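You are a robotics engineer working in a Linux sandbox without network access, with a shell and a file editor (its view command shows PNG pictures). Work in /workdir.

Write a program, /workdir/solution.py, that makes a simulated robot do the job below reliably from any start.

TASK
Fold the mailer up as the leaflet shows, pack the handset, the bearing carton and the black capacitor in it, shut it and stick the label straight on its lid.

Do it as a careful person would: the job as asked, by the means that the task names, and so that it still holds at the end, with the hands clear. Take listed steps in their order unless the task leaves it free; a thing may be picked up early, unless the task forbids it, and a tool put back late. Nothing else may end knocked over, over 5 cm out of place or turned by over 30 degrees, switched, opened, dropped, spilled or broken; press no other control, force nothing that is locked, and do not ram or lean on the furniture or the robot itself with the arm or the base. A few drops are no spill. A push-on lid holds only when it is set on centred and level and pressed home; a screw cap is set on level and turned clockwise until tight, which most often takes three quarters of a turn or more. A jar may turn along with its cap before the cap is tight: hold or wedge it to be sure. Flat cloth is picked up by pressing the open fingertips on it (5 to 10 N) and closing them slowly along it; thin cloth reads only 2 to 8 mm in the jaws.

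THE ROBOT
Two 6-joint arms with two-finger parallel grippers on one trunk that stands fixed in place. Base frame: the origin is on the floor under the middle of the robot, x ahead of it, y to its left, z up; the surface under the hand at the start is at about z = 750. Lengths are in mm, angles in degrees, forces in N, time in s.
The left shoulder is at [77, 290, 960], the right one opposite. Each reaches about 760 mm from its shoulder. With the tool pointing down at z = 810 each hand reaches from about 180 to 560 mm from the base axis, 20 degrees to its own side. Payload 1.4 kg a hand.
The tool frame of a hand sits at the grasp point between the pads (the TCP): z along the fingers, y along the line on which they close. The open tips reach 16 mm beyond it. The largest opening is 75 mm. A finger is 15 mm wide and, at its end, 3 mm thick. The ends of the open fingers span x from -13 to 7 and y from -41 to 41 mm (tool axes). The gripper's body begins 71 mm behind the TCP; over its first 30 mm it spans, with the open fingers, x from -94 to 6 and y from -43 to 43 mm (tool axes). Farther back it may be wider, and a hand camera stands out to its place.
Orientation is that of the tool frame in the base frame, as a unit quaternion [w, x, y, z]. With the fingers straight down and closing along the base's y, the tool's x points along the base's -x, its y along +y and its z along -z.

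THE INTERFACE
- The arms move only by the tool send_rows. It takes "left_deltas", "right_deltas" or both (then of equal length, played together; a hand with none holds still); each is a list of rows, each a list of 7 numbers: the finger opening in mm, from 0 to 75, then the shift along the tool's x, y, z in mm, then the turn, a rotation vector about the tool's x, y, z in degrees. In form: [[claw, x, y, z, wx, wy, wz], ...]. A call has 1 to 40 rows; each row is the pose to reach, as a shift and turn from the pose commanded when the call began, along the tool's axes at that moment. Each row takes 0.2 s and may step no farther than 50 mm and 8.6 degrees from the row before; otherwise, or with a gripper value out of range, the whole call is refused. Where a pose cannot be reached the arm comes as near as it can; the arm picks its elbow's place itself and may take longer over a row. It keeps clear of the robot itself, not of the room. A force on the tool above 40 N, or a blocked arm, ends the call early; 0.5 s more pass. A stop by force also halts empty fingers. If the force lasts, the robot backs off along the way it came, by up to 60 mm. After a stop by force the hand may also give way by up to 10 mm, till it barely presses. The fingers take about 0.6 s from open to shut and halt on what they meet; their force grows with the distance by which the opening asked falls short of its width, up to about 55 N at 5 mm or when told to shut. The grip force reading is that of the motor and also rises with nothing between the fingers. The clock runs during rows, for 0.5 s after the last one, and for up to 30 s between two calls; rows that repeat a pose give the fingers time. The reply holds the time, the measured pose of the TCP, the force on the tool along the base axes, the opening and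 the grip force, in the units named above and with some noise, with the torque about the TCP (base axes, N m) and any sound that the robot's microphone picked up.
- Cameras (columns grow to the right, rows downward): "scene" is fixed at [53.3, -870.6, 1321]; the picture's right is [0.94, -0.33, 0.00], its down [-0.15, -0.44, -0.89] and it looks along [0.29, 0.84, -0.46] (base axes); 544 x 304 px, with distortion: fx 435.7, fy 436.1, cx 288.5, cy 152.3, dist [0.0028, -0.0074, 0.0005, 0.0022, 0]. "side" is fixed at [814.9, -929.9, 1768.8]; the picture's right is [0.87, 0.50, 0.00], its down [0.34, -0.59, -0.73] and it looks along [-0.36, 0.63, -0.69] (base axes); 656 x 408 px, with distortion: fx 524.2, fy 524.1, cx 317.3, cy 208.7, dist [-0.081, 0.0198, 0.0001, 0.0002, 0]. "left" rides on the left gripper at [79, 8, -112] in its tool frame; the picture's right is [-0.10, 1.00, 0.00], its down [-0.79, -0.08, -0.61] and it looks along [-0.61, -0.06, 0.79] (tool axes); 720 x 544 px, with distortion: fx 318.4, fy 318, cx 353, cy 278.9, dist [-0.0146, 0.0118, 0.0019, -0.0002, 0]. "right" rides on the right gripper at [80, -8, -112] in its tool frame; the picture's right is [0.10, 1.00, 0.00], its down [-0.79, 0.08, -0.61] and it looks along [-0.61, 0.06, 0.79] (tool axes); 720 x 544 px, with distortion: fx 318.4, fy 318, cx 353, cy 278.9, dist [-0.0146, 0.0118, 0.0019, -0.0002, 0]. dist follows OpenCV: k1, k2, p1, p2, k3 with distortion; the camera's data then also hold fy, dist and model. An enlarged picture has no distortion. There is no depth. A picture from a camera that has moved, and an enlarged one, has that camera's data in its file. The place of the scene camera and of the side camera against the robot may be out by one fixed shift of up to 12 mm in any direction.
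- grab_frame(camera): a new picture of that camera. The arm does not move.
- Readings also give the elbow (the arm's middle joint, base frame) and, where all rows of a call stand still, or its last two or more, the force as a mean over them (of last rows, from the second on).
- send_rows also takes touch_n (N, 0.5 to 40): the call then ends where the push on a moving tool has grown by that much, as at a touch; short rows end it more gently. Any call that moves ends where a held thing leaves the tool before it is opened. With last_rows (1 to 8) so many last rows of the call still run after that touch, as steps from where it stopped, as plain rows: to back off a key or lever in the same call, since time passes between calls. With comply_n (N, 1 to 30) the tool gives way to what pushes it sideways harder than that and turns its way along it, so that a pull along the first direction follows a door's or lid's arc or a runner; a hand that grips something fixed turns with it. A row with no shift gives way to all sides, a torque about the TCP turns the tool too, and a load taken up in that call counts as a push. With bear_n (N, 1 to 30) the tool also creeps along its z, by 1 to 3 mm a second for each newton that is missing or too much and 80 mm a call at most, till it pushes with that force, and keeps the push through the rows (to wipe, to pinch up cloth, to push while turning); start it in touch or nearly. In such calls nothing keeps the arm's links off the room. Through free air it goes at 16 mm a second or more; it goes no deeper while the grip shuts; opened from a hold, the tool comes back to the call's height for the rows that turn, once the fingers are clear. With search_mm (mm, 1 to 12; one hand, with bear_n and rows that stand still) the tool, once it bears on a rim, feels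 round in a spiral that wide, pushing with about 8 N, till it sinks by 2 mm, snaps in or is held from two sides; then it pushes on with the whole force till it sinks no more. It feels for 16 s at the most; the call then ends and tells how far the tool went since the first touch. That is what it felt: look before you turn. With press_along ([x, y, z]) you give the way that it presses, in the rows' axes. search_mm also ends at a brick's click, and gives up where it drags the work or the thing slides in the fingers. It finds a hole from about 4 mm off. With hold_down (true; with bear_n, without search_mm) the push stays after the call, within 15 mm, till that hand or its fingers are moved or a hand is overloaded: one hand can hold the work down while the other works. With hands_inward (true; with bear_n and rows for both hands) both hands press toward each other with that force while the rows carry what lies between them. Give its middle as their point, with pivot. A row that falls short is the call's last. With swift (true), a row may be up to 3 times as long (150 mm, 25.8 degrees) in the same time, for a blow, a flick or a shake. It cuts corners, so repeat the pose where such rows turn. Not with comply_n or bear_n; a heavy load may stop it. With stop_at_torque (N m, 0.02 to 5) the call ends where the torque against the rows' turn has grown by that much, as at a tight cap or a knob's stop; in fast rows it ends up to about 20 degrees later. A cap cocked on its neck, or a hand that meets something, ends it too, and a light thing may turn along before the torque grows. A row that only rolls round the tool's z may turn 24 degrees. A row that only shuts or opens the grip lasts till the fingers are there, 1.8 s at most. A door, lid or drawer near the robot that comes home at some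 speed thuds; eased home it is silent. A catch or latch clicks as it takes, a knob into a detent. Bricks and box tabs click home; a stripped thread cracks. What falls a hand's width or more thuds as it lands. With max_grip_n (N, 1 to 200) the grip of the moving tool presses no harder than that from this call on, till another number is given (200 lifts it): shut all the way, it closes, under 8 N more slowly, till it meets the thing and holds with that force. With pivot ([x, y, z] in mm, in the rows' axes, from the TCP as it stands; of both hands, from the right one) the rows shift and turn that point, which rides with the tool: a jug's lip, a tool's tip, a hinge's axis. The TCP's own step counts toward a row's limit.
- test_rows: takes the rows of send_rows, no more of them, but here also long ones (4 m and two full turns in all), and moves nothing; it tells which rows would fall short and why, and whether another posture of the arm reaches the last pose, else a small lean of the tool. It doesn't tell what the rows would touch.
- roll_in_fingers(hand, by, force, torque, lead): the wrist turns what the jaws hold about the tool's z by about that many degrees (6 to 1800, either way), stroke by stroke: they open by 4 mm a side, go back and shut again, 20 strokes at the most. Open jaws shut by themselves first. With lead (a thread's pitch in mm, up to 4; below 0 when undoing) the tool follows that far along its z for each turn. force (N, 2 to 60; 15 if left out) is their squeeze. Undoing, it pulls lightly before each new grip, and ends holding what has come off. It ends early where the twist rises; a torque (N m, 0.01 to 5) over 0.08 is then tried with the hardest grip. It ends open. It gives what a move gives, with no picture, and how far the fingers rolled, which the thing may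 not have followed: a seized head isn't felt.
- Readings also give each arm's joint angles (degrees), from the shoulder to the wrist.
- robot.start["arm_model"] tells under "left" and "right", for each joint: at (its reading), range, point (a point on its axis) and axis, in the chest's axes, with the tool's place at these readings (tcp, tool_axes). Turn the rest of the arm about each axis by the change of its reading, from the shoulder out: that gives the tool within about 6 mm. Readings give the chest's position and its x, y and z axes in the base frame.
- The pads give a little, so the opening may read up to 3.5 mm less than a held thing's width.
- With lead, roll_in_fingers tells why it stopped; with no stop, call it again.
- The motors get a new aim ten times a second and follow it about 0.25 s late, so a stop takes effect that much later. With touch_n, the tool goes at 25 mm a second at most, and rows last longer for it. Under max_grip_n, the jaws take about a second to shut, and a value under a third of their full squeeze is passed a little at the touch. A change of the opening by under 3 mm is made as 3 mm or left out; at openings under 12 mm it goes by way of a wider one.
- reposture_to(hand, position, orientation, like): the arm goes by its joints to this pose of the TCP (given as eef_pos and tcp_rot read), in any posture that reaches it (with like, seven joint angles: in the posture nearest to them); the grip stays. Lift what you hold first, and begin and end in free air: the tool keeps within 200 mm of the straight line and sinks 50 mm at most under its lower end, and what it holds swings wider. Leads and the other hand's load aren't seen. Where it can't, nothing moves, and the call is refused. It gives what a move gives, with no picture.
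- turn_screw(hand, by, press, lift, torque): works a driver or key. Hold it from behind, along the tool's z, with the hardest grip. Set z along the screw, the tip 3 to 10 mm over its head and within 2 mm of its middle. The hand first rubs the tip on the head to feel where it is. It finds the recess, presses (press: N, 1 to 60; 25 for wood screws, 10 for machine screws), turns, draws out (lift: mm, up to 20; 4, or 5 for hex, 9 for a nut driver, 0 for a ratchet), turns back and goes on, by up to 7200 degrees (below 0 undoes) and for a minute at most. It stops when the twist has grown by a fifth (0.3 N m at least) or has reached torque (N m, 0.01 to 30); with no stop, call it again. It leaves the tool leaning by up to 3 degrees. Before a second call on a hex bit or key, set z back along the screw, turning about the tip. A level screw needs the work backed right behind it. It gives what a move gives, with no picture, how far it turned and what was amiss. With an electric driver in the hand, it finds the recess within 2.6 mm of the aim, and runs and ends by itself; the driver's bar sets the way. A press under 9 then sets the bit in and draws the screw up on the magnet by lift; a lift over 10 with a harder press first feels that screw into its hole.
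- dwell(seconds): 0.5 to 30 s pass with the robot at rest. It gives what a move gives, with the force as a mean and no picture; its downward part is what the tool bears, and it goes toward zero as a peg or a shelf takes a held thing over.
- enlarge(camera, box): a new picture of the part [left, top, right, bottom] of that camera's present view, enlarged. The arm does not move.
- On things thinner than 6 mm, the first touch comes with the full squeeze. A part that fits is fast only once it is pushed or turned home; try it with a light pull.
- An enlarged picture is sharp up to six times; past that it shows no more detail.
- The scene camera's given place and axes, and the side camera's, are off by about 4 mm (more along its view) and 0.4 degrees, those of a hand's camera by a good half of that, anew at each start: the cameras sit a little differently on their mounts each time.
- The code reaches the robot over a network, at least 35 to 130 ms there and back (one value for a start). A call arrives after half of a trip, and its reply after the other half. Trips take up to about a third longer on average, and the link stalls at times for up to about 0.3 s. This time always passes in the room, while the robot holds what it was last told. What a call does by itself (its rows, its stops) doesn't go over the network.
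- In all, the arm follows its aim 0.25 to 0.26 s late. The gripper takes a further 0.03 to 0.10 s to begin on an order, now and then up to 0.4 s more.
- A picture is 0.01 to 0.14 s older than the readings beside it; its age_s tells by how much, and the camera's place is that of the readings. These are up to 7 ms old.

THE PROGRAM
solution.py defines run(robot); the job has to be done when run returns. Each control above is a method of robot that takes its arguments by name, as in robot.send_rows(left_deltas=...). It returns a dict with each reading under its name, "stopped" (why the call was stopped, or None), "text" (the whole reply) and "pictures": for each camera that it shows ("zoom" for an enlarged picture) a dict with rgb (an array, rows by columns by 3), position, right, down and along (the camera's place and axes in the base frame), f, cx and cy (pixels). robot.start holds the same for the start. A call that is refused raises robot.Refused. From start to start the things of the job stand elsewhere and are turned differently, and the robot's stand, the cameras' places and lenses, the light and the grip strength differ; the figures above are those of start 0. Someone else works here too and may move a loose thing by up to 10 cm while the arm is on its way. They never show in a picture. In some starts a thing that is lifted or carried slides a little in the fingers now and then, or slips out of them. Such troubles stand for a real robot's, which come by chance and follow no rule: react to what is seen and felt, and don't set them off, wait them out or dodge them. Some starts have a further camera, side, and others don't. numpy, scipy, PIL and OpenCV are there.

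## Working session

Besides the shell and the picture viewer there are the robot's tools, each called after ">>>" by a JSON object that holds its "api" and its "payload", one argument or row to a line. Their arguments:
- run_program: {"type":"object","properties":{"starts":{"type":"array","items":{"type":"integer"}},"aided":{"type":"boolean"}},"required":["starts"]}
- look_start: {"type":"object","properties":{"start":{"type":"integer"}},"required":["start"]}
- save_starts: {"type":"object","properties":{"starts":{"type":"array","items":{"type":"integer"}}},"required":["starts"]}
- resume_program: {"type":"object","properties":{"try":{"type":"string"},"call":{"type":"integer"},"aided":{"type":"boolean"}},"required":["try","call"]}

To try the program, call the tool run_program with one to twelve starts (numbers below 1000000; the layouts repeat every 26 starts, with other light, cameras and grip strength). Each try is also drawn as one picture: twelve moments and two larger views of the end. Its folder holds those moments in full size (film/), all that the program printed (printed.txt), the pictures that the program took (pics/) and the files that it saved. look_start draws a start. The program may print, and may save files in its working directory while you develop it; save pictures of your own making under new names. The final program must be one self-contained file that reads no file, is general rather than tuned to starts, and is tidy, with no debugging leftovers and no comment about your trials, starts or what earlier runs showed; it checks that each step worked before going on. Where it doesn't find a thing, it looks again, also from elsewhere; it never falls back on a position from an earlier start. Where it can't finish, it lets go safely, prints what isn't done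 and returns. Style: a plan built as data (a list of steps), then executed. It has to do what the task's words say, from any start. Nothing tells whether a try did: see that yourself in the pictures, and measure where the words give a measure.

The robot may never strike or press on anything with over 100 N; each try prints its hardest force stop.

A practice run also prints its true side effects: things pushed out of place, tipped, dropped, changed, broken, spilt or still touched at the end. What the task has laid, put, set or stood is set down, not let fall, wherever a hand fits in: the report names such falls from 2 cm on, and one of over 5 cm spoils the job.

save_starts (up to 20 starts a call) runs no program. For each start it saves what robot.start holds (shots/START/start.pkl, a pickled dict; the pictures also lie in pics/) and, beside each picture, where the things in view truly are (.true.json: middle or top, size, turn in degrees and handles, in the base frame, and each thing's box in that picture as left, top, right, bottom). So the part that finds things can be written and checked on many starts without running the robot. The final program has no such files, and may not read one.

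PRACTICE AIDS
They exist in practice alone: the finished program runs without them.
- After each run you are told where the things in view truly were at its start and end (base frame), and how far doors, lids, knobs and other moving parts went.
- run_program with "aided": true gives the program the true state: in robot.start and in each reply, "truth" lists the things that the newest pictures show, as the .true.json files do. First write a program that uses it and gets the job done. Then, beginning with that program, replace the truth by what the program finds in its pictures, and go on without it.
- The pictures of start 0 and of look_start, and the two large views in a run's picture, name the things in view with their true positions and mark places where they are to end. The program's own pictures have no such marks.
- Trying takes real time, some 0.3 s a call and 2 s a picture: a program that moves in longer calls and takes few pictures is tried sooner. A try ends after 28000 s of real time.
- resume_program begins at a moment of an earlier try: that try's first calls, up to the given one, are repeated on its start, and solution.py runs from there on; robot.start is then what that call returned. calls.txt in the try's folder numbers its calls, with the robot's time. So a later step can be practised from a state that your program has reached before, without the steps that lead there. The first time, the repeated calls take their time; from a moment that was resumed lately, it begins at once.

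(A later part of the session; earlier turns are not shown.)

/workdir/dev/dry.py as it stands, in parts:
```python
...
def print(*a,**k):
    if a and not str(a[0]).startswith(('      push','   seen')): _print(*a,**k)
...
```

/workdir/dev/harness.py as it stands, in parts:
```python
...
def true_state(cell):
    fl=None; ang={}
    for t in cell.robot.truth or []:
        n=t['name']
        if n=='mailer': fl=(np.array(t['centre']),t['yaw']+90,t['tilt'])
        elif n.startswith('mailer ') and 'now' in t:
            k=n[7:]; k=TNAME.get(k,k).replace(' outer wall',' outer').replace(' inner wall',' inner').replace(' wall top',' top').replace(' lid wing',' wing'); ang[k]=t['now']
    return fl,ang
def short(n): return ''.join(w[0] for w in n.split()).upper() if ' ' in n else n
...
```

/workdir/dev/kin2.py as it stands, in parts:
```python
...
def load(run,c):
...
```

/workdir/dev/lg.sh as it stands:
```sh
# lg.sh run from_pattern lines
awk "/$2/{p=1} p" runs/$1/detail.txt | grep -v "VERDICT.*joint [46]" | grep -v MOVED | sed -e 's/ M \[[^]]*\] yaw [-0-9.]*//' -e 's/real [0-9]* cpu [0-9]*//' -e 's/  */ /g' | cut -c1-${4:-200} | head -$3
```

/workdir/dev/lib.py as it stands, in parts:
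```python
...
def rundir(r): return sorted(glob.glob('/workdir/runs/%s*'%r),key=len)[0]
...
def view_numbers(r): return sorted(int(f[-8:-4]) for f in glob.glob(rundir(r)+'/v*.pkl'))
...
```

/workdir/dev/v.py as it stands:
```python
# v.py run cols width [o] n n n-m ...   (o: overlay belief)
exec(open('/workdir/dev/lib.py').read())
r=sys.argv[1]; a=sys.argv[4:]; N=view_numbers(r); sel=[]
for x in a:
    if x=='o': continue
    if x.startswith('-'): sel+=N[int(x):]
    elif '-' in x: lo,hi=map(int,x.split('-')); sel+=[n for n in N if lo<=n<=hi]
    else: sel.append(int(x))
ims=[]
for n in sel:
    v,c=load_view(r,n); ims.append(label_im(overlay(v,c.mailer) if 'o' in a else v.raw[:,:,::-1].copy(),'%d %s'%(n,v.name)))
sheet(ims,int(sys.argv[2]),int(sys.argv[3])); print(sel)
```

```bash
cd /workdir; for s in 2 10; do echo "#### $s"; bash dev/lg.sh 080_start$s "== 13 " 60 230; done
```

```text
#### 2
== 13 raise_front_wall (call 253)
 [280 t289 pushed] (true [442.8 51.6 763. ] 4 tilt 0) front 147/143 back 85/86 lid 6/4 LFE 0/-6 LW 3/2
 [280 ] r tip(m) [-24. 57.8 29.3] miss [-0.1 4.1 -1.9] F [-4.6 -2.7 3.9] w 0.0
 [289 t299 swept] (true [443.8 51.6 763. ] 4 tilt 0) front 82/83 back 86/86 lid 6/? LW 3/2
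 [297 t305 ] (true [443.8 51.6 763. ] 4 tilt 0) front 82/83 back 85/? lid 6/? LW 3/2
== 14 hold_box right (call 297)
 [314 t317 ] (true [448.8 51.7 763. ] 4 tilt 0) front 88/89 back 85/82 lid 6/4 LW 3/2
== 15 shift_box right work_place (call 314)
 [328 t329 ] (true [425.8 52.6 763. ] 0 tilt 0) front 85/88 back 81/82 lid 5/4 LW 3/2
== 16 square_back_wall left (call 328)
== 17 fold_ear left back (call 328)
 [354 t350 pushed] (true [429.8 49.6 763. ] -3 tilt 0) front 85/88 back 81/79 lid 5/? LBE 149/38 LW 3/11
 [354 ] l tip(m) [32.5 52.7 22.2] miss [-0.6 -0.6 -1.5] F [-2.1 1.4 0.2] w 0.0
 [363 t362 swept] (true [429.8 50.6 763. ] -3 tilt 0) front 85/88 back 78/79 lid 5/4 LBE 38/? LW 3/?
 [381 t379 pushed] (true [430.8 51.6 763. ] -2 tilt 0) front 85/88 back 78/73 lid 5/4 LBE 155/152 LW 3/?
 [381 ] l tip(m) [36.4 49. 22.6] miss [ 0.1 0.3 -1.3] F [-1.2 3. 1.3] w 0.0
 [390 t389 swept] (true [430.8 51.6 763. ] -2 tilt 0) front 85/87 back 72/73 lid 5/? LBE 90/88 LW 3/11
 [390 t389 ] (true [430.8 51.6 763. ] -2 tilt 0) front 85/87 back 72/73 lid 5/? LBE 90/88 LW 3/11
== 18 fold_ear left front (call 390)
 [412 t407 pushed] (true [430.8 51.6 763. ] -2 tilt 0) front 85/87 back 72/73 lid 5/? LFE 149/154 LBE 90/88 LW 3/?
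 [412 ] l tip(m) [-35.3 55.6 18.2] miss [ 1.8 -0.7 0.9] F [ 3.7 1.2 -1.6] w 0.0
 [421 t416 swept] (true [430.8 52.6 763. ] -2 tilt 0) front 86/87 back 72/73 lid 5/3 LFE 92/90 LBE 90/88 LW 3/?
 [421 t416 ] (true [430.8 52.6 763. ] -2 tilt 0) front 86/87 back 72/73 lid 5/3 LFE 92/90 LBE 90/88 LW 3/?
== 19 square_back_wall left (call 421)
 [432 t427 squared] (true [430.8 52.6 764. ] -2 tilt 1) front 86/88 back 95/92 lid 5/6 LFE 92/90 LBE 90/88 LW 3/15
 [432 ] l tip(m) [ 41.9 101.2 120.5] miss [ 1.6 -1.1 2.9] F [ 3.1 0.2 -0.3] w 0.0
 [440 t433 ] (true [430.8 52.6 763. ] -2 tilt 0) front 86/87 back 87/87 lid 5/4 LFE 92/90 LBE 90/? LW 12/14
== 20 roll_side left (call 440)
 [453 t439 tilt 11.0 lack 14.3] (true [428.8 51.6 779. ] 0 tilt 7) front 86/87 back 87/87 lid 5/4 LFE 92/90 LBE 90/88 LW 12/14 RO 6/2 RT 0/4
 [463 t443 tilt 13.9 lack 15.0] (true [429.8 47.6 778. ] -1 tilt 7) front 86/87 back 87/87 lid 5/4 LFE 92/90 LBE 90/88 LW 12/14 RO 6/2 RT 0/4
 [473 t447 tilt 16.9 lack 5.5] (true [429.8 46.6 782. ] -1 tilt 8) front 86/87 back 87/87 lid 5/4 LFE 92/90 LBE 90/88 LW 12/14 RO 6/2 RT 0/5
 [488 t461 upright] (true [431.8 52.6 763. ] -2 tilt 0) front 86/88 back 87/? lid 5/? LFE 92/90 LBE 90/93 LO 90/90 LT 17/26 LI 22/13 LW 12/47
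 [488 ] l tip(m) [-4.7 66.1 94. ] miss [ 3.2 -4.6 5.8] F [2.5 1.5 0.2] w 0.0
 [505 t475 squeezed] (true [434.8 51.6 763. ] -3 tilt 0) front 86/87 back 87/66 lid 5/? LFE 92/98 LBE 90/90 LO 90/91 LT 90/27 LI 90/113 LW 12/47
 [505 ] l tip(m) [ 1.4 73.1 43.9] miss [ -1.2 10.2 -17. ] F [-5.5 0.3 9.9] w 25.9
 [508 t481 slid] (true [437.8 50.6 763. ] -3 tilt 0) front 86/86 back 87/66 lid 5/? LFE 92/94 LBE 90/90 LO 90/91 LT 90/22 LI 90/111 LW 12/47
 [508 ] l tip(m) [10.4 68.1 32.4] miss [-10. 15.7 -19.5] F [-10.1 2.4 24.7] w 37.4
 [517 t490 squeezed] (true [437.8 51.6 763. ] -3 tilt 0) front 86/86 back 87/67 lid 5/? LFE 92/95 LBE 90/91 LO 90/91 LT 90/37 LI 90/115 LW 12/47
 [517 ] l tip(m) [12.1 75.5 42.2] miss [-12. 8.2 -15.2] F [-1.9 0.3 10.1] w 19.2
 [520 t498 slid] (true [437.8 51.6 763. ] -3 tilt 0) front 86/86 back 87/68 lid 5/? LFE 92/97 LBE 90/91 LO 90/91 LT 90/26 LI 90/113 LW 12/47
 [520 ] l tip(m) [12.1 71.8 32.6] miss [-11.8 12. -19.6] F [-11.6 2.9 30.4] w 30.4
 [529 t508 squeezed] (true [436.8 52.6 763. ] -2 tilt 0) front 86/87 back 87/70 lid 5/? LFE 92/93 LBE 90/90 LO 90/90 LT 90/34 LI 90/118 LW 12/47
 [529 ] l tip(m) [14.1 77.3 43.6] miss [-14.1 6.4 -16.6] F [-2.3 0. 7.6] w 18.2
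 [532 t513 slid] (true [437.8 52.6 763. ] -2 tilt 0) front 86/86 back 87/71 lid 5/? LFE 92/90 LBE 90/90 LO 90/90 LT 90/24 LI 90/112 LW 12/47
 [532 ] l tip(m) [15.4 72.3 35.8] miss [-15.1 11.6 -22.8] F [-10.3 3.8 24.3] w 30.7
 [541 t523 squeezed] (true [435.8 53.6 763. ] -2 tilt 0) front 86/87 back 87/73 lid 5/? LFE 92/90 LBE 90/90 LO 90/90 LT 90/36 LI 90/118 LW 12/47
 [541 ] l tip(m) [15.5 78.5 43.1] miss [-15.4 5.3 -16.1] F [-3. 0.8 4.6] w 17.6
 [544 t531 slid] (true [435.8 53.6 763. ] -2 tilt 0) front 86/87 back 87/76 lid 5/? LFE 92/90 LBE 90/89 LO 90/90 LT 90/36 LI 90/113 LW 12/?
 [544 ] l tip(m) [14.2 71.8 11. ] miss [-14. 12.3 2. ] F [ 1.1 -1. 14.4] w 35.2
 TEXT 550 stopped in row 3 (left hand): the held thing left the tool; the commanded pose is now the measured one 
FAILED Slip('stopped in row 3 (left hand): the held thing left the tool; the commanded pose is now the measured one') ['roll_side:2181', 'seat_tabs:2131', 'glide:1103', 'drive:1081']
 [550 ] l tip(m) [ 5.6 87.5 18.3] miss [0. 0. 0.] F [ 0.6 1. -0.3] w 14.7
 [550 ] r tip(m) [-61.4 -23.4 39.6] miss [0. 0. 0.] F [0.3 0.4 0.8] w 1.6
 [554 t537 fail] (true [426.8 62.6 765. ] 0 tilt 2) front 86/88 back 87/79 lid 5/? LFE 92/90 LBE 90/90 LO 90/90 LT 90/50 LI 90/121 LW 12/38
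Trying to fold the left ears in and roll the left wall over them: stopped in row 3 (left hand): the held thing left the tool; the commanded pose is now the measured one
 [578 t553 recovered] (true [427.8 52.6 763. ] 2 tilt 0) front 86/? back 79/? lid 5/2 LFE 88/90 LBE 110/88 LO 54/52 LT 2/26 LI 118/72 LW 12/36
== 14 hold_box right (call 578)
 [595 t565 ] (true [433.8 51.6 763. ] 2 tilt 0) front 91/89 back 79/79 lid 5/? LFE 88/90 LBE 110/? LO 54/? LT 2/26 LI 118/72 LW 12/36
== 15 shift_box right work_place (call 595)
== 16 square_back_wall left (call 595)
#### 10
== 13 raise_front_wall (call 276)
 [305 t309 pushed] (true [435.8 -29.2 763. ] 5 tilt 0) front 147/142 back 84/85 lid 5/3 LFE 0/-5 LW 3/2 RFE 0/-3
 [305 ] r tip(m) [-26.9 58.3 27.4] miss [2.5 3.9 0.3] F [-5.1 -3.8 5.7] w 0.0
 [314 t318 swept] (true [435.8 -29.2 763. ] 5 tilt 0) front 117/82 back 85/85 lid 5/3 LFE 9/-1 LW 3/2 RFE -4/-1
 [322 t323 ] (true [435.8 -28.2 763. ] 5 tilt 0) front 120/82 back 84/? lid 5/? LFE 14/-1 LW 3/2 RFE -4/-1
== 14 hold_box right (call 322)
 [337 t333 ] (true [436.8 -29.2 763. ] 5 tilt 0) front 85/90 back 84/81 lid 5/2 LFE 14/-1 LW 3/2 RFE -4/-1
== 15 shift_box right work_place (call 337)
 [351 t345 ] (true [424.8 -25.2 763. ] 0 tilt 0) front 88/89 back 80/81 lid 4/2 LFE 14/-1 LW 3/2 RFE -4/-1
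== 16 square_back_wall left (call 351)
 [360 t353 squared] (true [424.8 -25.2 763. ] 0 tilt 0) front 88/89 back 95/98 lid 4/2 LFE 14/? LW 3/2 RFE -4/-1
 [360 ] l tip(m) [ 44.6 99.5 120.1] miss [2.4 0.8 3.8] F [ 3.2 1. -0.9] w 0.0
 [368 t358 ] (true [424.8 -25.2 763. ] 0 tilt 0) front 88/89 back 85/85 lid 3/2 LFE 14/-1 LW 3/2 RFE -4/-1
== 17 fold_ear left back (call 368)
 [394 t378 pushed] (true [424.8 -25.2 763. ] 0 tilt 0) front 88/89 back 85/78 lid 3/2 LFE 14/-1 LBE 149/139 LW 3/2 RFE -4/-1
 [394 ] l tip(m) [30. 54.7 19. ] miss [ 0.5 -2.5 0.2] F [-1.8 2.5 0.8] w 0.0
 [403 t388 swept] (true [424.8 -24.2 763. ] 0 tilt 0) front 87/89 back 77/77 lid 3/? LFE 14/-1 LBE 83/80 LW 3/2 RFE -4/-1
 [403 t388 ] (true [424.8 -24.2 763. ] 0 tilt 0) front 87/89 back 77/77 lid 3/? LFE 14/-1 LBE 83/80 LW 3/2 RFE -4/-1
== 18 fold_ear left front (call 403)
 [423 t406 pushed] (true [424.8 -24.2 763. ] 0 tilt 0) front 87/89 back 77/77 lid 3/? LFE 149/153 LBE 83/80 LW 3/? RFE -4/-1
 [423 ] l tip(m) [-34.1 55.7 16.3] miss [ 1.5 -0.5 1.6] F [ 2.2 0.5 -0.6] w 0.0
 [432 t414 swept] (true [424.8 -24.2 763. ] 0 tilt 0) front 88/89 back 77/77 lid 3/2 LFE 90/89 LBE 83/? LW 3/? RFE -4/-1
 [432 t414 ] (true [424.8 -24.2 763. ] 0 tilt 0) front 88/89 back 77/77 lid 3/2 LFE 90/89 LBE 83/? LW 3/? RFE -4/-1
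== 19 square_back_wall left (call 432)
 [441 t425 squared] (true [424.8 -24.2 766. ] 0 tilt 3) front 88/92 back 95/92 lid 3/6 LFE 90/89 LBE 83/80 LW 3/5 RFE -4/-1
 [441 ] l tip(m) [ 46.1 99.9 122.1] miss [1.7 0.5 1.8] F [ 2.6 0.9 -1.2] w 0.0
 [449 t429 ] (true [424.8 -24.2 763. ] 0 tilt 0) front 88/89 back 86/86 lid 3/3 LFE 90/89 LBE 83/? RFE -4/-1
== 20 roll_side left (call 449)
 [462 t435 tilt 11.0 lack 27.4] (true [419.8 -28.2 773. ] 1 tilt 5) front 89/89 back 86/85 lid 3/3 LFE 90/89 LBE 83/80 RFE -4/-1 RO 6/2 RT 0/3
 [472 t438 tilt 16.0 lack 13.5] (true [420.9 -31.2 779. ] 0 tilt 7) front 88/89 back 86/85 lid 3/? LFE 90/89 LBE 83/? RFE -4/-1 RO 6/2 RT 0/4
 [482 t442 tilt 18.7 lack 6.6] (true [420.9 -32.2 782. ] 0 tilt 8) front 88/89 back 86/85 lid 3/? LFE 90/89 LBE 83/? RFE -4/-1 RO 6/2 RT 0/5
 [492 t445 tilt 20.0 lack 4.3] (true [420.9 -34.2 783. ] 1 tilt 8) front 88/89 back 86/85 lid 3/? LFE 90/89 LBE 83/? RFE -4/-1 RO 6/2 RT 0/5
 [507 t458 upright] (true [423.8 -26.2 763. ] 0 tilt 0) front 88/90 back 86/? lid 3/3 LFE 90/90 LBE 83/90 LO 90/90 LT 8/23 LI 9/13 RFE -4/-1
 [507 ] l tip(m) [-10.6 60.1 94.1] miss [ 3.8 -2.2 5.2] F [0.8 0.7 1. ] w 0.0
 [524 t471 squeezed] (true [423.8 -25.2 763. ] -1 tilt 0) front 88/90 back 86/83 lid 3/? LFE 90/90 LBE 83/90 LO 90/90 LT 90/72 LI 90/108 RFE -4/-1
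 [524 ] l tip(m) [-1.3 76.5 24.4] miss [1.4 7. 2.6] F [ 1.4 -3.7 -0.7] w 6.1
 [527 t478 slid] (true [423.8 -25.2 763. ] -1 tilt 0) front 88/89 back 86/83 lid 3/? LFE 90/90 LBE 83/90 LO 90/90 LT 90/75 LI 90/106 RFE -4/-1
 [527 ] l tip(m) [ 0.4 77.1 8. ] miss [-0.1 6.5 5.1] F [-1.2 -0.9 9.8] w 6.5
 [536 t485 squeezed] (true [423.8 -24.2 763. ] -1 tilt 0) front 88/89 back 86/83 lid 3/? LFE 90/90 LBE 83/90 LO 90/90 LT 90/70 LI 90/110 RFE -4/-1
 [536 ] l tip(m) [-1. 77.7 30. ] miss [ 1. 5.9 -2.9] F [-1.6 -2.3 1.9] w 6.1
 [539 t492 slid] (true [423.8 -24.2 763. ] -1 tilt 0) front 88/89 back 86/83 lid 3/? LFE 90/90 LBE 83/90 LO 90/90 LT 90/76 LI 90/104 RFE -4/-1
 [539 ] l tip(m) [ 1.8 78.5 5.3] miss [-1.5 5.2 7.8] F [-1. -1.2 14.1] w 6.5
 [548 t501 squeezed] (true [422.8 -24.2 763. ] -1 tilt 0) front 88/89 back 86/83 lid 3/? LFE 90/90 LBE 83/90 LO 90/90 LT 90/71 LI 90/109 RFE -4/-1
 [548 ] l tip(m) [-1.5 77.6 29.4] miss [ 1.5 5.9 -2.3] F [-0.9 -2.5 3.6] w 6.1
 [551 t506 slid] (true [422.8 -24.2 763. ] -1 tilt 0) front 88/89 back 86/83 lid 3/? LFE 90/90 LBE 83/90 LO 90/90 LT 90/74 LI 90/106 RFE -4/-1
 [551 ] l tip(m) [ 1.8 78.2 6.7] miss [-1.5 5.4 6.3] F [ 0.3 -1.7 9.1] w 6.5
 [560 t514 squeezed] (true [422.8 -24.2 763. ] -1 tilt 0) front 88/89 back 86/83 lid 3/? LFE 90/90 LBE 83/90 LO 90/90 LT 90/70 LI 90/110 RFE -4/-1
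 [560 ] l tip(m) [-1.1 77.9 29.3] miss [ 1.1 5.7 -2.2] F [-0.2 -1. 3.3] w 6.1
 [563 t522 slid] (true [423.8 -24.2 763. ] -1 tilt 0) front 88/89 back 86/83 lid 3/? LFE 90/90 LBE 83/90 LO 90/90 LT 90/76 LI 90/104 RFE -4/-1
 [563 ] l tip(m) [ 1.1 79.8 4. ] miss [-0.8 3.8 9.1] F [-3.5 0.1 18.3] w 6.5
FAILED Trouble('the tabs do not click into the floor') ['roll_side:2181', 'seat_tabs:2132']
 [569 ] l tip(m) [-1.4 79.3 29.7] miss [1.3 4.3 1.3] F [ 0.7 -0.9 -1.3] w 16.3
 [569 ] r tip(m) [-62.9 -37.6 34.1] miss [-0.8 -2.7 -2.1] F [ 0.3 -1.1 4.4] w 1.5
 [573 t528 fail] (true [422.8 -24.2 763. ] -1 tilt 0) front 88/89 back 86/83 lid 3/? LFE 90/90 LBE 83/90 LO 90/90 LT 90/69 LI 90/106 RFE -4/-1
Trying to fold the left ears in and roll the left wall over them: the tabs do not click into the floor
 [597 t542 recovered] (true [422.8 -23.2 763. ] 0 tilt 0) front 88/? back 84/? lid 3/3 LFE 82/89 LBE 104/82 LO 51/51 LT 33/44 LI 77/66 RFE -4/-1
== 14 hold_box right (call 597)
 [614 t554 ] (true [423.8 -23.2 763. ] -1 tilt 0) front 88/90 back 84/81 lid 3/? LFE 82/89 LBE 104/? LO 51/? LT 33/44 LI 77/66 RFE -4/-1
== 15 shift_box right work_place (call 614)
== 16 square_back_wall left (call 614)
```

```bash
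cd /workdir; cat sol/40_vision.py
```

```text
# ---------------------------------------------------------------------------- pictures

BOARD_TINT = np.array([-0.29, 0.07])    # log(red / green), log(green / blue)
MAP_X, MAP_Y = (60, 900), (-620, 620)


def camera_pose(picture):
    axes = np.array([picture['right'], picture['down'], picture['along']]).T
    return pose(picture['position'], Rotation.from_matrix(axes).as_matrix())


class View:
    """A picture, its camera, and which pixels show card, board, white, blue and black."""

    def __init__(self, picture, camera=None, doubt=(1.0, 0.2)):
        self.camera = camera_pose(picture) if camera is None else camera
        self.doubt = doubt
        self.focal = np.array([picture['f'], picture.get('fy', picture['f'])])
        self.centre = np.array([picture['cx'], picture['cy']])
        self.lens = picture.get('dist', np.zeros(5))
        self.rgb = cv2.GaussianBlur(picture['rgb'].astype(np.float32), (0, 0), 0.7)
        self.size = np.array(self.rgb.shape[1::-1])
        self.clear = np.ones(self.rgb.shape[:2], np.uint8)
        logs = np.log(self.rgb + 4)
        tint = logs[..., :2] - logs[..., 1:]
        bright = self.rgb[..., 1]
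        green = (tint[..., 0] < -0.18) & (abs(tint[..., 1] - BOARD_TINT[1]) < 0.17) & (bright > 50)
        level = 108.0
        if green.mean() > 0.02:
            tint -= np.median(tint[green], axis=0) - BOARD_TINT
            level = np.median(bright[green])
        a, b = tint[..., 0], tint[..., 1]
        brown = (a + b > 0.22) & (a > 0)
        self.card = brown & (bright > 0.4 * level)
        self.board = (a < -0.15) & (abs(b - BOARD_TINT[1]) < 0.2) & (bright > 0.35 * level)
        self.white = (abs(a) < 0.13) & (abs(a + b) < 0.2) & (bright > 1.35 * level)
        self.blue = b < -0.2
        self.thing = ~self.board & ~(brown & (bright > 0.22 * level))
        self.dark = (bright < 0.8 * level) & self.thing & ~self.blue

    def project(self, points):
        """Pixels of points in the base frame; far off the picture for what is out of sight."""
        local = apply(inv(self.camera), points)
        x, y = (local[..., :2] / np.maximum(local[..., 2:], 5)).clip(-2, 2).T
        k1, k2, p1, p2 = self.lens[:4]
        r2 = x * x + y * y
        radial = 1 + k1 * r2 + k2 * r2 * r2
        bent = np.array([x * radial + 2 * p1 * x * y + p2 * (r2 + 2 * x * x),
                         y * radial + p1 * (r2 + 2 * y * y) + 2 * p2 * x * y]).T
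        return bent * self.focal + self.centre

    def sample(self, image, pixels):
        return map_coordinates(image, [pixels[..., 1], pixels[..., 0]], order=1, output=np.float32)

    def sees(self, points):
        return self.sample(self.clear, self.project(points)) > 0.99

    def hide(self, solids):
        """Leave out what these convex solids cover."""
        for solid in solids:
            if apply(inv(self.camera), solid)[:, 2].min() > 12:
                hull = cv2.convexHull(self.project(solid).round().astype(np.int32))
                cv2.fillConvexPoly(self.clear, hull, 0)
                cv2.polylines(self.clear, [hull], True, 0, 5)

    def within(self, outline):
        """The part of this view that lies inside a polygon."""
        part = copy(self)
        points = np.vstack([spaced(a, b, 20) for a, b in zip(outline, np.roll(outline, -1, 0))])
        part.clear = self.clear & cv2.fillPoly(np.zeros_like(self.clear), [self.project(points).round().astype(np.int32)], 1)
        return part

    def plan(self, image, z, step):
        """An image laid onto a level plane; rows run along x and columns along y."""
        xs, ys = np.arange(*MAP_X, step), np.arange(*MAP_Y, step)
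        grid = np.stack([*np.meshgrid(xs, ys, indexing='ij'), np.full((len(xs), len(ys)), z)], -1)
        pixels = self.project(grid.reshape(-1, 3)).reshape(len(xs), len(ys), 2).astype(np.float32)
        return cv2.remap(image.astype(np.float32) * self.clear, pixels, None, cv2.INTER_LINEAR)


def match_outlines(evidence, step, outlines, yaws, rim):
    """Where on a plan the outlines cover most evidence, with least on a rim around them: score, x, y and yaw."""
    half = int((max(np.linalg.norm(outline, axis=1).max() for outline in outlines) + rim) / step) + 2
    matches = []
    for yaw in yaws:
        shape = np.zeros((2 * half + 1, 2 * half + 1), np.uint8)
        for outline in outlines:
            cells = (outline @ rz(yaw).T)[:, 1::-1] / step + half
            cv2.fillPoly(shape, [cells.round().astype(np.int32)], 1)
        template = 2.0 * shape - cv2.dilate(shape, np.ones((2 * (rim // step) + 1,) * 2))
        scores = cv2.filter2D(evidence, -1, template.astype(np.float32), borderType=cv2.BORDER_CONSTANT) / shape.sum()
        i, j = np.unravel_index(scores.argmax(), scores.shape)
        matches.append((scores[i, j], MAP_X[0] + i * step, MAP_Y[0] + j * step, yaw))
    return max(matches)


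def find_blank(views, yaws, step=5):
    """The rough place of the flat blank, from matching its shape to what looks like card."""
    evidence = sum(v.plan(v.card * 1.0 - v.board, BOARD_Z, step) for v in views).clip(-1, 1)
    score, *place = match_outlines(evidence, step, OUTLINES.values(), yaws, 20)
    return lying(*place) if score > 0.2 else None


def expected_edges(view, mailer):
    """The mailer's edges that a view should show: points, pixels, outward normals, panel, card behind."""
    eye = view.camera[:3, 3]
    points, beyond, panels = [], [], []
    for k, (name, T) in enumerate(mailer.poses.items()):
        local, outward = panel_edges(name)
        facing = unit(apply(inv(T), eye) - local.mean(0))[2]
        if abs(facing) > 0.1:
            local = local + UP * np.sign(facing) * CARD / 2
            points.append(apply(T, local))
            beyond.append(apply(T, local + 3.5 * outward))
            panels.append(np.full(len(local), k))
    points, beyond, panels = np.vstack(points), np.vstack(beyond), np.concatenate(panels)
    keep = view.sees(points)
    points, beyond, panels = points[keep], beyond[keep], panels[keep]
    index = np.arange(len(points))
    faces = np.array([T[:3, 2] for T in mailer.poses.values()])
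    shares = mailer.hits(eye, points)
    shares[panels, index] = np.inf
    behind = mailer.hits(eye, beyond)
    backed = np.isfinite(behind.min(0))
    alike = abs((faces[behind.argmin(0)] * faces[panels]).sum(1)) > 0.9
    keep = (shares.min(0) > 0.992) & ~(backed & alike)
    pixels = view.project(points)
    along = view.project(points + np.cross(beyond - points, faces[panels]) / 3.5) - pixels
    normals = along[:, ::-1] * (1, -1) / (np.linalg.norm(along, axis=1)[:, None] + 1e-9)
    normals *= np.sign(((view.project(beyond) - pixels) * normals).sum(1))[:, None]
    return [part[keep] for part in (points, pixels, normals, panels, backed)]


def edge_strengths(view, pixels, normals, backed, offsets):
    """How much each spot along each normal looks like the edge of a panel."""
    spots = pixels[:, None] + offsets[None, :, None] * normals[:, None]
    ahead = normals[:, None] * 0.75
    jump = [view.sample(view.rgb[..., c], spots + ahead) - view.sample(view.rgb[..., c], spots - ahead) for c in range(3)]
    inner = view.sample(view.card, spots - 4 * ahead) > 0.5
    outer = view.sample(view.card, spots + 4 * ahead) > 0.5
    clear = view.sample(view.clear, spots + 4 * ahead) > 0.99
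    return np.linalg.norm(jump, axis=0) * (inner & clear & (outer == backed[:, None]))


def fit_mailer(views, mailer, floor_doubt, angle_doubt, radii=(12, 8, 5, 3, 3)):
    """Fit the mailer and the cameras to the edges in the views.

    floor_doubt is (shift x, y, z, turn x, y, z); angle_doubt names the creases that may have moved.
    Returns the mailer and the share of its edges that were found.
    """
    names = list(angle_doubt)
    doubt = np.r_[floor_doubt, [angle_doubt[n] for n in names], np.repeat([v.doubt for v in views], 3, axis=1).ravel()]
    moves = np.array([[n in lineage(panel) for n in names] for panel in PANELS], float)
    total = np.zeros(len(doubt))
    for radius in radii:
        rows, misses, weights = [], [], []
        for k, view in enumerate(views):
            points, pixels, normals, panels, backed = expected_edges(view, mailer)
            offsets = np.arange(-radius, radius + 0.1, 0.5)
            strength = edge_strengths(view, pixels, normals, backed, offsets)
            peak = (np.minimum(strength, 40 + 0.2 * strength) * (1 - 0.4 * (offsets / radius) ** 2)).argmax(1)
            peak = peak.clip(1, len(offsets) - 2)
            before, top, after = (strength[np.arange(len(peak)), peak + d] for d in (-1, 0, 1))
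            misses.append(offsets[peak] + (0.25 * (before - after) / np.minimum(before - 2 * top + after, -1e-3)).clip(-0.5, 0.5))
            weights.append((top > 9) * np.where(backed, 0.5, 1.0))
            pull = np.array([((view.project(points + d) - pixels) * normals).sum(1) for d in np.eye(3)]).T
            twist = lambda centre: np.radians(np.cross(points - centre, pull))
            row = np.zeros((len(points), len(doubt)))
            row[:, :6] = np.c_[pull, twist(mailer.floor[:3, 3])]
            for i, name in enumerate(names):
                centre, axis = mailer.hinge(name)
                row[:, 6 + i] = twist(centre) @ axis * moves[panels, i]
            first = 6 + len(names) + 6 * k
            row[:, first:first + 6] = -np.c_[pull, twist(view.camera[:3, 3])]
            rows.append(row)
        rows, misses, weights = np.vstack(rows), np.concatenate(misses), np.concatenate(weights)
        step = np.zeros(len(doubt))
        for scale in np.geomspace(radius, radius / 5, 6):
            weighted = rows.T * weights / (1 + ((rows @ step - misses) / scale) ** 2) / max(1, radius / 4) ** 2
            certainty = weighted @ rows + np.diag(doubt ** -2.0)
            step = np.linalg.solve(certainty, weighted @ misses - total / doubt ** 2)
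        total += step
        mailer = mailer.moved(pose(step[:3]) @ about(mailer.floor[:3, 3], turn(step[3:6])))
        mailer = mailer.folded({n: mailer.angles[n] + d for n, d in zip(names, step[6:])})
        for view, d in zip(views, step[6 + len(names):].reshape(-1, 6)):
            view.camera = pose(d[:3]) @ about(view.camera[:3, 3], turn(d[3:])) @ view.camera
    found = (weights > 0) & (abs(rows @ step - misses) < 1.5)
    return mailer, found.sum() / max(len(found), 100)


def silhouette_score(view, mailer, step=4):
    """Pixels of card less pixels of other things that the mailer would cover."""
    cover = np.zeros(view.clear[::step, ::step].shape, np.uint8)
    pixels = view.project(np.vstack([apply(T, OUTLINES[name]) for name, T in mailer.poses.items()]))
    ends = np.cumsum([len(outline) for outline in OUTLINES.values()])
    for polygon in np.split((pixels * 8 / step).astype(np.int32), ends[:-1]):
        cv2.fillPoly(cover, [polygon], 1, shift=3)
    card, clear = view.card[::step, ::step], view.clear[::step, ::step]
    size = (np.linalg.norm(view.camera[:3, 3] - mailer.floor[:3, 3]) / view.focal[0]) ** 2
    return size * np.sum((2.0 * card - 1)[(cover & clear) > 0])


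def track_mailer(views, mailer, floor_doubt, angle_doubt):
    """Fit the mailer roughly by its silhouette and then finely by its edges."""
    names = list(angle_doubt)
    doubt = np.r_[floor_doubt, [angle_doubt[n] for n in names]]
    loose = np.flatnonzero(doubt > 1)

    def changed(values):
        step = np.zeros(len(doubt))
        step[loose] = values
        moved = mailer.moved(pose(step[:3]) @ about(mailer.floor[:3, 3], turn(step[3:6])))
        return moved.folded({n: mailer.angles[n] + d for n, d in zip(names, step[6:])})

    def score(values):
        guess = changed(values)
        return sum(silhouette_score(view, guess) for view in views) - 2 * np.sum((values / doubt[loose]) ** 2)

    start = np.zeros(len(loose))
    for k in np.flatnonzero((loose >= 6) & (doubt[loose] >= 10)):
        start = max((start + share * doubt[loose[k]] * np.eye(len(loose))[k] for share in np.arange(-5, 2.1, 0.5)), key=score)
    rough = changed(climb(score, start, doubt[loose], 3)[0])
    return fit_mailer(views, rough, floor_doubt, angle_doubt)


def fingertip_shift(views, arm):
    """How far the camera sits from its nominal mount, by where it shows the open fingertips."""
    view = views[0]
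    brightest = np.max([v.rgb[..., 1] for v in views], axis=0)
    tips = np.array([(5, -arm.width / 2 - 1.9, 16), (5, arm.width / 2 + 1.9, 16)])
    expect = lambda shift: view.project(apply(view.camera @ inv(pose(shift) @ arm.mount), tips))
    seen = []
    for u, v in expect(np.zeros(3)).round().astype(int):
        window = brightest[v - 25:v + 25, u - 25:u + 25]
        ground = np.median(window[:8])
        dark = ((ground - window) / (ground - 40)).clip(0, 1)
        dark[dark < 0.25] = 0
        widths = dark.sum(1)
        row = np.argmax(widths > 2.5)
        if ground < 130 or row == 0:
            return None
        below = dark[row + 1:row + 4].sum(0)
        seen.append((u - 25 + below @ np.arange(50) / below.sum(),
                     v - 25 + row - (widths[row] - 2.5) / (widths[row] - widths[row - 1])))
    fit = least_squares(lambda shift: (expect(shift) - seen).ravel(), np.zeros(3))
    return fit.x if abs(fit.fun).max() < 1.2 and abs(fit.x).max() < 9 else None


ARM_DOUBT = np.array([1, 1, 1, 3, 3, 3, 10, 10, 10, 0.7, 0.7, 2.5, 2.5, 2.5, 0.25, 0.25, 0.25])


def calibrate(arms, sightings, shifts, blank):
    """Fit the arms' errors and the blank's place to where the hand cameras saw themselves."""
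    sightings = [(arms[hand], q, sag(hand, q), seen) for hand, q, seen in sightings]

    def misfit(x):
        floor = lying(*x[:3])
        out = [x[3:] / np.tile(ARM_DOUBT, 2)]
        for arm, errors in zip(arms.values(), x[3:].reshape(2, -1)):
            arm.errors = errors
            if shifts.get(arm.hand) is not None:
                out.append((errors[11:14] - shifts[arm.hand]) / 0.4)
        for arm, q, bend, seen in sightings:
            e = arm.errors
            camera = arm.foot() @ forward(arm.hand, q + e[:6] + bend) @ pose(e[11:14]) @ arm.mount
            off = inv(camera @ pose(rotation=turn(e[14:]))) @ floor @ seen
            out += [off[:3, 3] / 0.8, np.degrees((off - off.T)[[2, 0, 1], [1, 2, 0]]) / 2 / 0.15]
        return np.concatenate(out)

    start = np.r_[blank[:2, 3], yaw_of(blank), arms['left'].errors, arms['right'].errors]
    x = least_squares(misfit, start, loss='soft_l1', f_scale=2, max_nfev=25).x
    return lying(*x[:3]), np.median(abs(misfit(x)[34:]))


ITEMS = {'handset': ((88, 36, 17), 'white'), 'bearing carton': ((44, 44, 17), 'blue'),
         'black capacitor': ((55, 30, 18), 'dark')}
LABEL, LABEL_Z = 100.0, BOARD_Z + 75
FEEDER = ((-27, 93), (-59, 59), (-75, -0.5))    # as seen from the label's middle
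BOARD_DEPTH = 440
WALL_GAP = 150      # a wall may stand so far beyond the board's left end


def solid_of(size, T):
    """The corners of a block that stands on this pose."""
    return apply(T, corners((-size[0] / 2, size[0] / 2), (-size[1] / 2, size[1] / 2), (0, size[2])))


def match_solid(views, colour, solid):
    """How well the outline of a convex solid parts its colour from the rest, from 0 to 1."""
    scores = []
    for view in views:
        hull = cv2.convexHull(view.project(solid).astype(np.float32))[:, 0]
        sides = np.roll(hull, -1, 0) - hull
        lengths = np.linalg.norm(sides, axis=1) + 1e-6
        outward = sides[:, ::-1] * (1, -1) / lengths[:, None]
        spots = hull[:, None, None] + np.linspace(0.1, 0.9, 9)[:, None, None] * sides[:, None, None]
        across = np.array([0.7, 1.5, 3, 5])[:, None] * outward[:, None, None]
        image = getattr(view, colour)
        clear = view.sample(view.clear, spots + across) * view.sample(view.clear, spots - across)
        contrast = (view.sample(image, spots - across) - view.sample(image, spots + across)) * clear
        scores.append([(contrast.mean((1, 2)) @ lengths) / lengths.sum(), (clear.mean((1, 2)) @ lengths) / lengths.sum()])
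    contrast, seen = np.sum(scores, axis=0)
    return contrast / max(seen, 0.8)


def find_block(views, colour, size, z, allowed, least_colour=0.15, step=3):
    """The pose of a block that stands at height z, and how well its outline matches; glare may hide most of its colour."""
    kind = 'thing' if size[2] else colour
    plans = lambda name: np.array([view.plan(getattr(view, name), z + 0.8 * size[2], step) for view in views])
    share = lambda name: plans(name).sum(0) / np.maximum(plans('clear').sum(0), 1)
    tone = plans(colour).max(0)
    grid = np.meshgrid(np.arange(*MAP_X, step), np.arange(*MAP_Y, step), indexing='ij')
    evidence = np.where(allowed(*grid), (tone + share(kind)) / 2, 0) - (share('board') + share('card')) / 3
    outline = corners((-size[0] / 2, size[0] / 2), (-size[1] / 2, size[1] / 2), (0,))[[0, 1, 3, 2]]
    found = [(0.0, None, 0.0)]
    for _ in range(4):
        score, x, y, yaw = match_outlines(evidence, step, [outline], range(-90, 90, 10), 12)
        covered = np.hypot(grid[0] - x, grid[1] - y) < size[1] / 2
        evidence[covered] = -1
        if score > 0 and allowed(x, y) and tone[covered].mean() >= least_colour:
            T, match = refind_block(views, size, pose((x, y, z), rz(yaw)), kind, 6)
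            found.append((match + tone[covered].mean() / 2, T, match))
    return max(found, key=lambda entry: entry[0])[1:]


def refind_block(views, size, T, colour='thing', doubt=16):
    """The pose of a block that is about where it should be, and how well it matches."""
    place = lambda p: T @ pose((p[0], p[1], 0), rz(p[2]))
    score = lambda p: match_solid(views, colour, solid_of(size, place(p)))
    shifts = spaced(-doubt, doubt, 8)
    found, value = climb(score, max(product(shifts, shifts, (-14, 0, 14)), key=score), (4, 4, 6), 5)
    return place(found), value


def find_board_end(view):
    """The farthest y at which the board is seen."""
    return MAP_Y[0] + 3 * np.flatnonzero(view.plan(view.board, BOARD_Z, 3).sum(0) > 20).max(initial=0)


def find_board_edge(views, y):
    """The x of the board's near edge around y."""
    found = []
    for view in views:
        board, clear = view.plan(view.board, BOARD_Z, 1.5), view.plan(view.clear & ~view.card, BOARD_Z, 1.5)
        columns = slice(int((y - 300 - MAP_Y[0]) / 1.5), int((y + 300 - MAP_Y[0]) / 1.5))
        board, clear = board[:, columns], clear[:, columns]
        rise = cv2.filter2D(board, -1, np.r_[-np.ones(6), 0, np.ones(6)][:, None]) / 6
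        rise *= cv2.erode(clear, np.ones((13, 1))) > 0.99
        rise *= np.cumsum(board, axis=0) < 8
        found += [row for row, value in zip(rise.argmax(0), rise.max(0)) if value > 0.8]
    return MAP_X[0] + 1.5 * (np.median(found) + 0.5) if len(found) > 40 else None
```

```bash
cd /workdir; ls runs/080_start10/v0[345]*.pkl | sed 's/.*v0//;s/.pkl//' | tr '\n' ' '; python3 dev/v.py 080_start10 4 480 o 311-314 459-462 503-506
```

```text
311 312 313 314 319 320 321 322 325 326 327 334 335 336 337 348 349 350 351 359 360 365 366 367 368 400 401 402 403 429 430 431 432 440 441 446 447 448 449 459 460 461 462 469 470 471 472 479 480 481 482 489 490 491 492 504 505 506 524 527 536 539 548 551 560 563 570 571 572 573 590 591 592 593 594 595 596 597 [311, 312, 313, 314, 459, 460, 461, 462, 504, 505, 506]
```

View /workdir/dev/m.png

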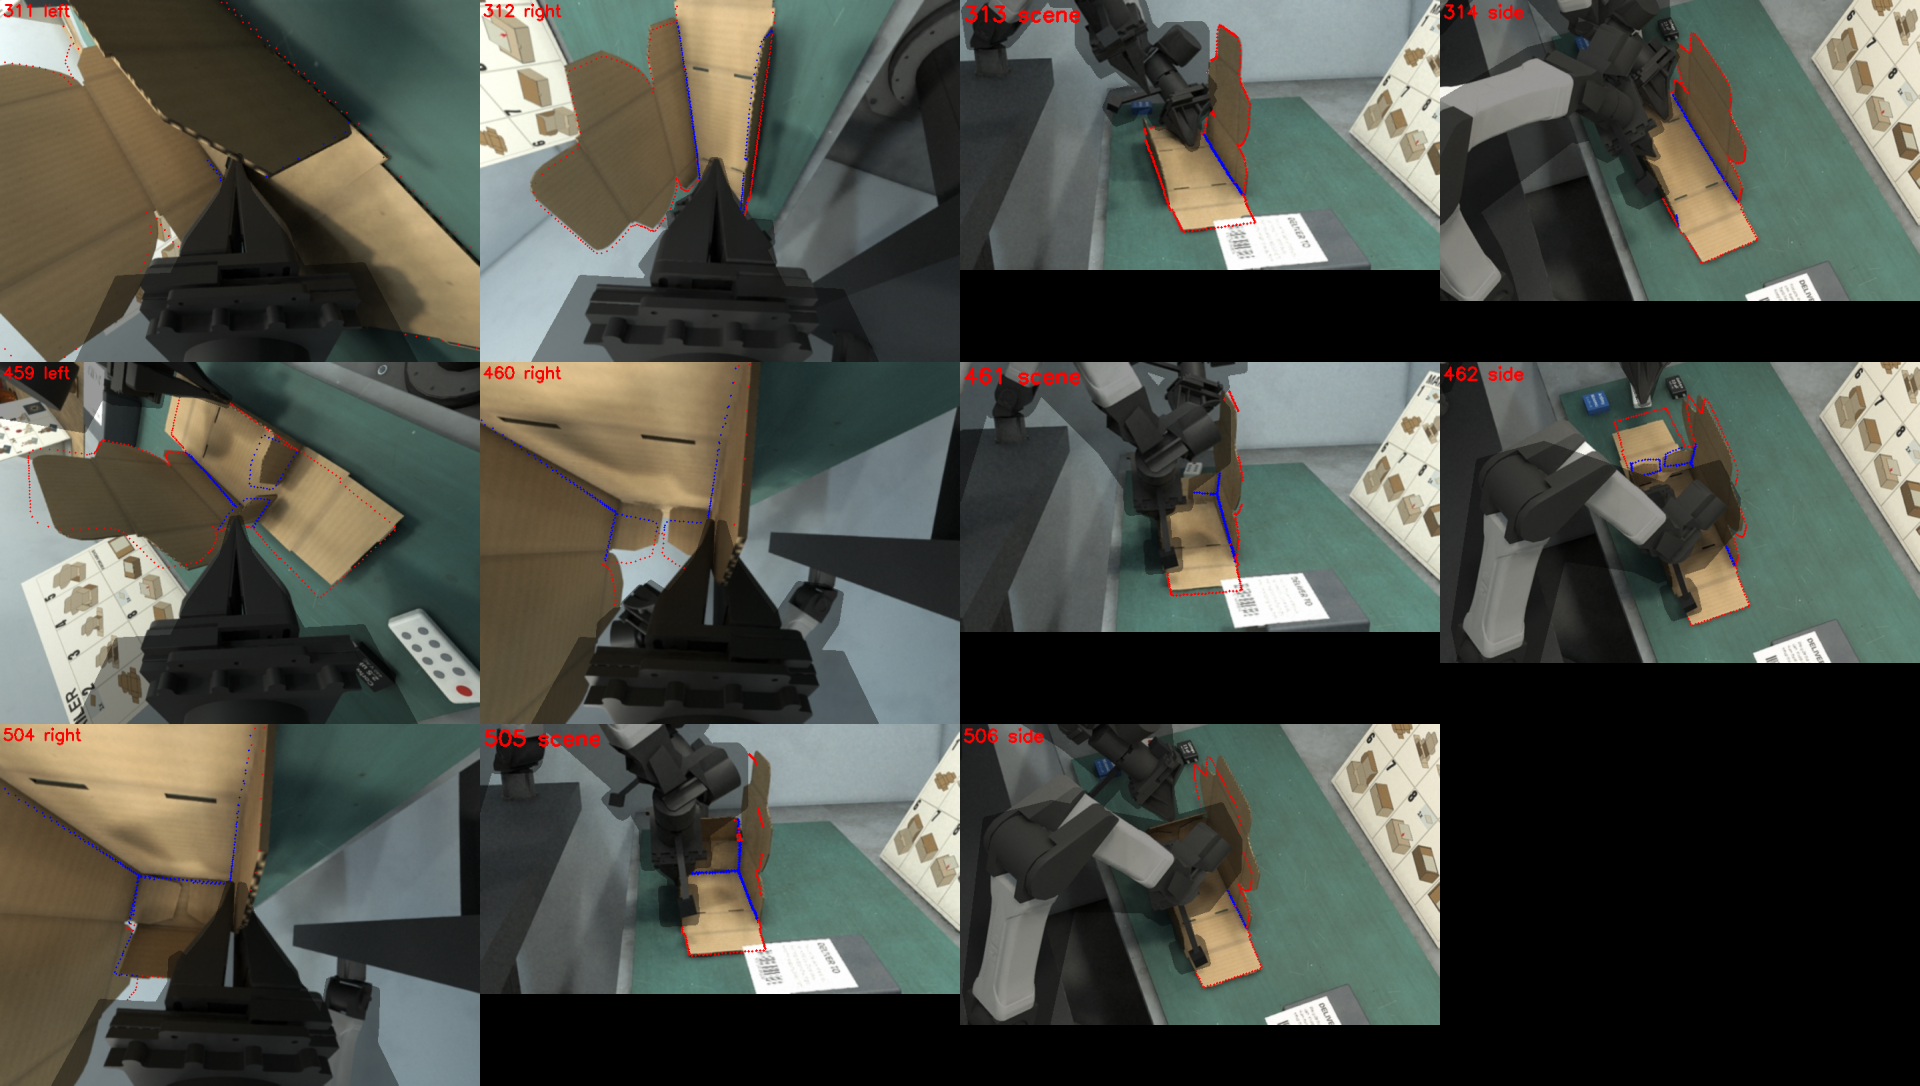

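```bash
cd /workdir; cat dev/lib.py; cat > dev/tt.py <<'E'
# tt.py run first last : true angles at each picture
exec(open('/workdir/dev/lib.py').read())
r,a,b=sys.argv[1],int(sys.argv[2]),int(sys.argv[3]); last=None
class X: pass
cur={}
for n in view_numbers(r):
    if a<=n<=b:
        d=pickle.load(open(rundir(r)+'/v%04d.pkl'%n,'rb')); c=X(); c.robot=X(); c.robot.truth=d['truth']; fl,ang=true_state(c); cur.update(ang)
        s=' '.join('%s %.0f'%(short(k),v) for k,v in sorted(cur.items()) if abs(v)>2.5)+(' | %s %.0f'%(fl[0],fl[1]) if fl else '')
        if s!=last: print(n,d['name'],s)
        last=s
E
for s in 2 10 18 21; do echo $s; python3 dev/tt.py 080_start$s 250 400; done
```

```text
import glob,pickle,json,sys,time
for f in sorted(glob.glob('/workdir/sol/*.py')): exec(compile(open(f).read(),f,'exec'))
np.set_printoptions(precision=2,suppress=True,linewidth=200)
def things(s):
    T={}
    for f in glob.glob(f'/workdir/shots/{s}/pics/*.true.json'):
        for t in json.load(open(f))['things']: T[t['name']]=t
    return T
def start(s): return pickle.load(open(f'/workdir/shots/{s}/start.pkl','rb'))
def rpose(r,h):
    w,x,y,z=r[h+'_tcp_rot']; return pose(r[h+'_eef_pos'],Rotation.from_quat([x,y,z,w]).as_matrix())
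def overlay(v,m,path=None):
    im=(v.rgb[:,:,::-1]*(0.6+0.4*v.clear[...,None])).clip(0,255).astype(np.uint8).copy()
    pts,px,n,pan,bk=expected_edges(v,m)
    for u,b in zip(px,bk): cv2.circle(im,(int(round(u[0]*4)),int(round(u[1]*4))),4,(255,0,0) if b else (0,0,255),-1,8,2)
    if path: cv2.imwrite(path,im)
    return im
exec(open('/workdir/dev/harness.py').read().split('def run(robot)')[0].replace('Cell.view=spy_view',''))
np.set_printoptions(precision=1,suppress=True,linewidth=200)
def rundir(r): return sorted(glob.glob('/workdir/runs/%s*'%r),key=len)[0]
def load_cell(r,k):
    c=Cell.__new__(Cell); restore(c,pickle.load(open(rundir(r)+'/ck%02d.pkl'%k,'rb'))['state']); return c
def load_view(r,n):
    d=pickle.load(open(rundir(r)+'/v%04d.pkl'%n,'rb')); v=View(d['pic'],d['camera'],(1,.2) if d['name'] in HANDS else (1,.08))
    v.clear=np.unpackbits(d['clear'])[:v.clear.size].reshape(v.clear.shape); c=Cell.__new__(Cell); restore(c,d['state']); v.name=d['name']; v.raw=d['pic']['rgb']
    class R: truth=d['truth']
    c.robot=R; return v,c
def view_numbers(r): return sorted(int(f[-8:-4]) for f in glob.glob(rundir(r)+'/v*.pkl'))
def sheet(ims,cols,W,path='/workdir/dev/m.png'):
    ims=[cv2.resize(i,(W,int(i.shape[0]*W/i.shape[1])),interpolation=cv2.INTER_AREA) for i in ims]; rows=[]
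    for i in range(0,len(ims),cols):
        r=ims[i:i+cols]; H=max(a.shape[0] for a in r)
        rows.append(np.hstack([np.pad(a,((0,H-a.shape[0]),(0,0),(0,0))) for a in r]+[np.zeros((H,W,3),np.uint8)]*(cols-len(r))))
    cv2.imwrite(path,np.vstack(rows))
def label_im(im,t):
    im=np.ascontiguousarray(im); cv2.putText(im,t,(4,24),0,.8,(0,0,255),2); return im
2
250 left front 37 lid 4 | [439.  50. 763.] 4
256 left back 86 front 37 lid 4 | [439.  50. 763.] 4
286 left back 86 front 83 lid 4 | [440.  50. 763.] 4
311 left back 82 front 89 lid 4 | [445.  50. 763.] 4
325 left back 82 front 88 lid 4 | [422.  51. 763.] 0
360 left back 79 front 88 lid 4 | [426.  49. 763.] -3
387 left back 73 front 87 LBE 88 LW 11 lid 4 | [427.  50. 763.] -2
10
252 side back 133 front 36 | [433. -33. 763.] 2
257 scene back 133 front 36 lid -3 | [432. -33. 763.] 2
261 scene back 133 front 36 LBE -8 LW -10 lid 14 | [430. -28. 763.] 1
273 left back 133 front 36 lid 3 | [434. -33. 763.] 5
279 left back 85 front 36 lid 3 | [434. -33. 763.] 5
311 left back 85 front 82 lid 3 | [435. -34. 763.] 5
319 left back 85 front 82 lid 3 | [435. -33. 763.] 5
334 left back 81 front 90 | [436. -34. 763.] 5
348 left back 81 front 89 | [424. -30. 763.] 0
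359 scene back 98 front 89 | [424. -30. 763.] 0
365 left back 85 front 89 | [424. -30. 763.] 0
400 left back 77 front 89 LBE 80 | [424. -29. 763.] 0
18
265 scene back 86 front 32 | [435.  -5. 763.] 3
281 left back 86 front 32 | [429.   8. 763.] 6
291 left back 85 front 32 | [429.   8. 763.] 6
321 left back 85 front 84 | [430.   7. 763.] 5
344 left back 82 front 90 | [429.   7. 763.] 5
389 left back 93 front 93 lid 11 | [434.  -9. 764.] 2
21
251 left front 83 LW -10 | [421.   1. 763.] 17
257 right back 85 front 83 LW -10 | [421.   1. 763.] 17
266 left back 81 front 90 LW -10 | [421.   1. 763.] 16
280 left back 81 front 89 LW -10 | [414.   0. 763.] 12
291 scene back 99 front 89 LW -9 lid 3 | [414.   0. 763.] 12
297 left back 84 front 89 LW -10 lid 3 | [414.   1. 763.] 12
338 left back 85 front 91 LW -10 | [409.  -1. 763.] 13
369 left back 84 front 91 LFE 91 LW -10 | [409.  -1. 763.] 13
382 left back 84 front 90 LFE 91 LW -10 RT 3 | [409.  -5. 773.] 13
392 left back 84 front 90 LFE 91 LW -10 RT 4 | [410.  -8. 780.] 12
```

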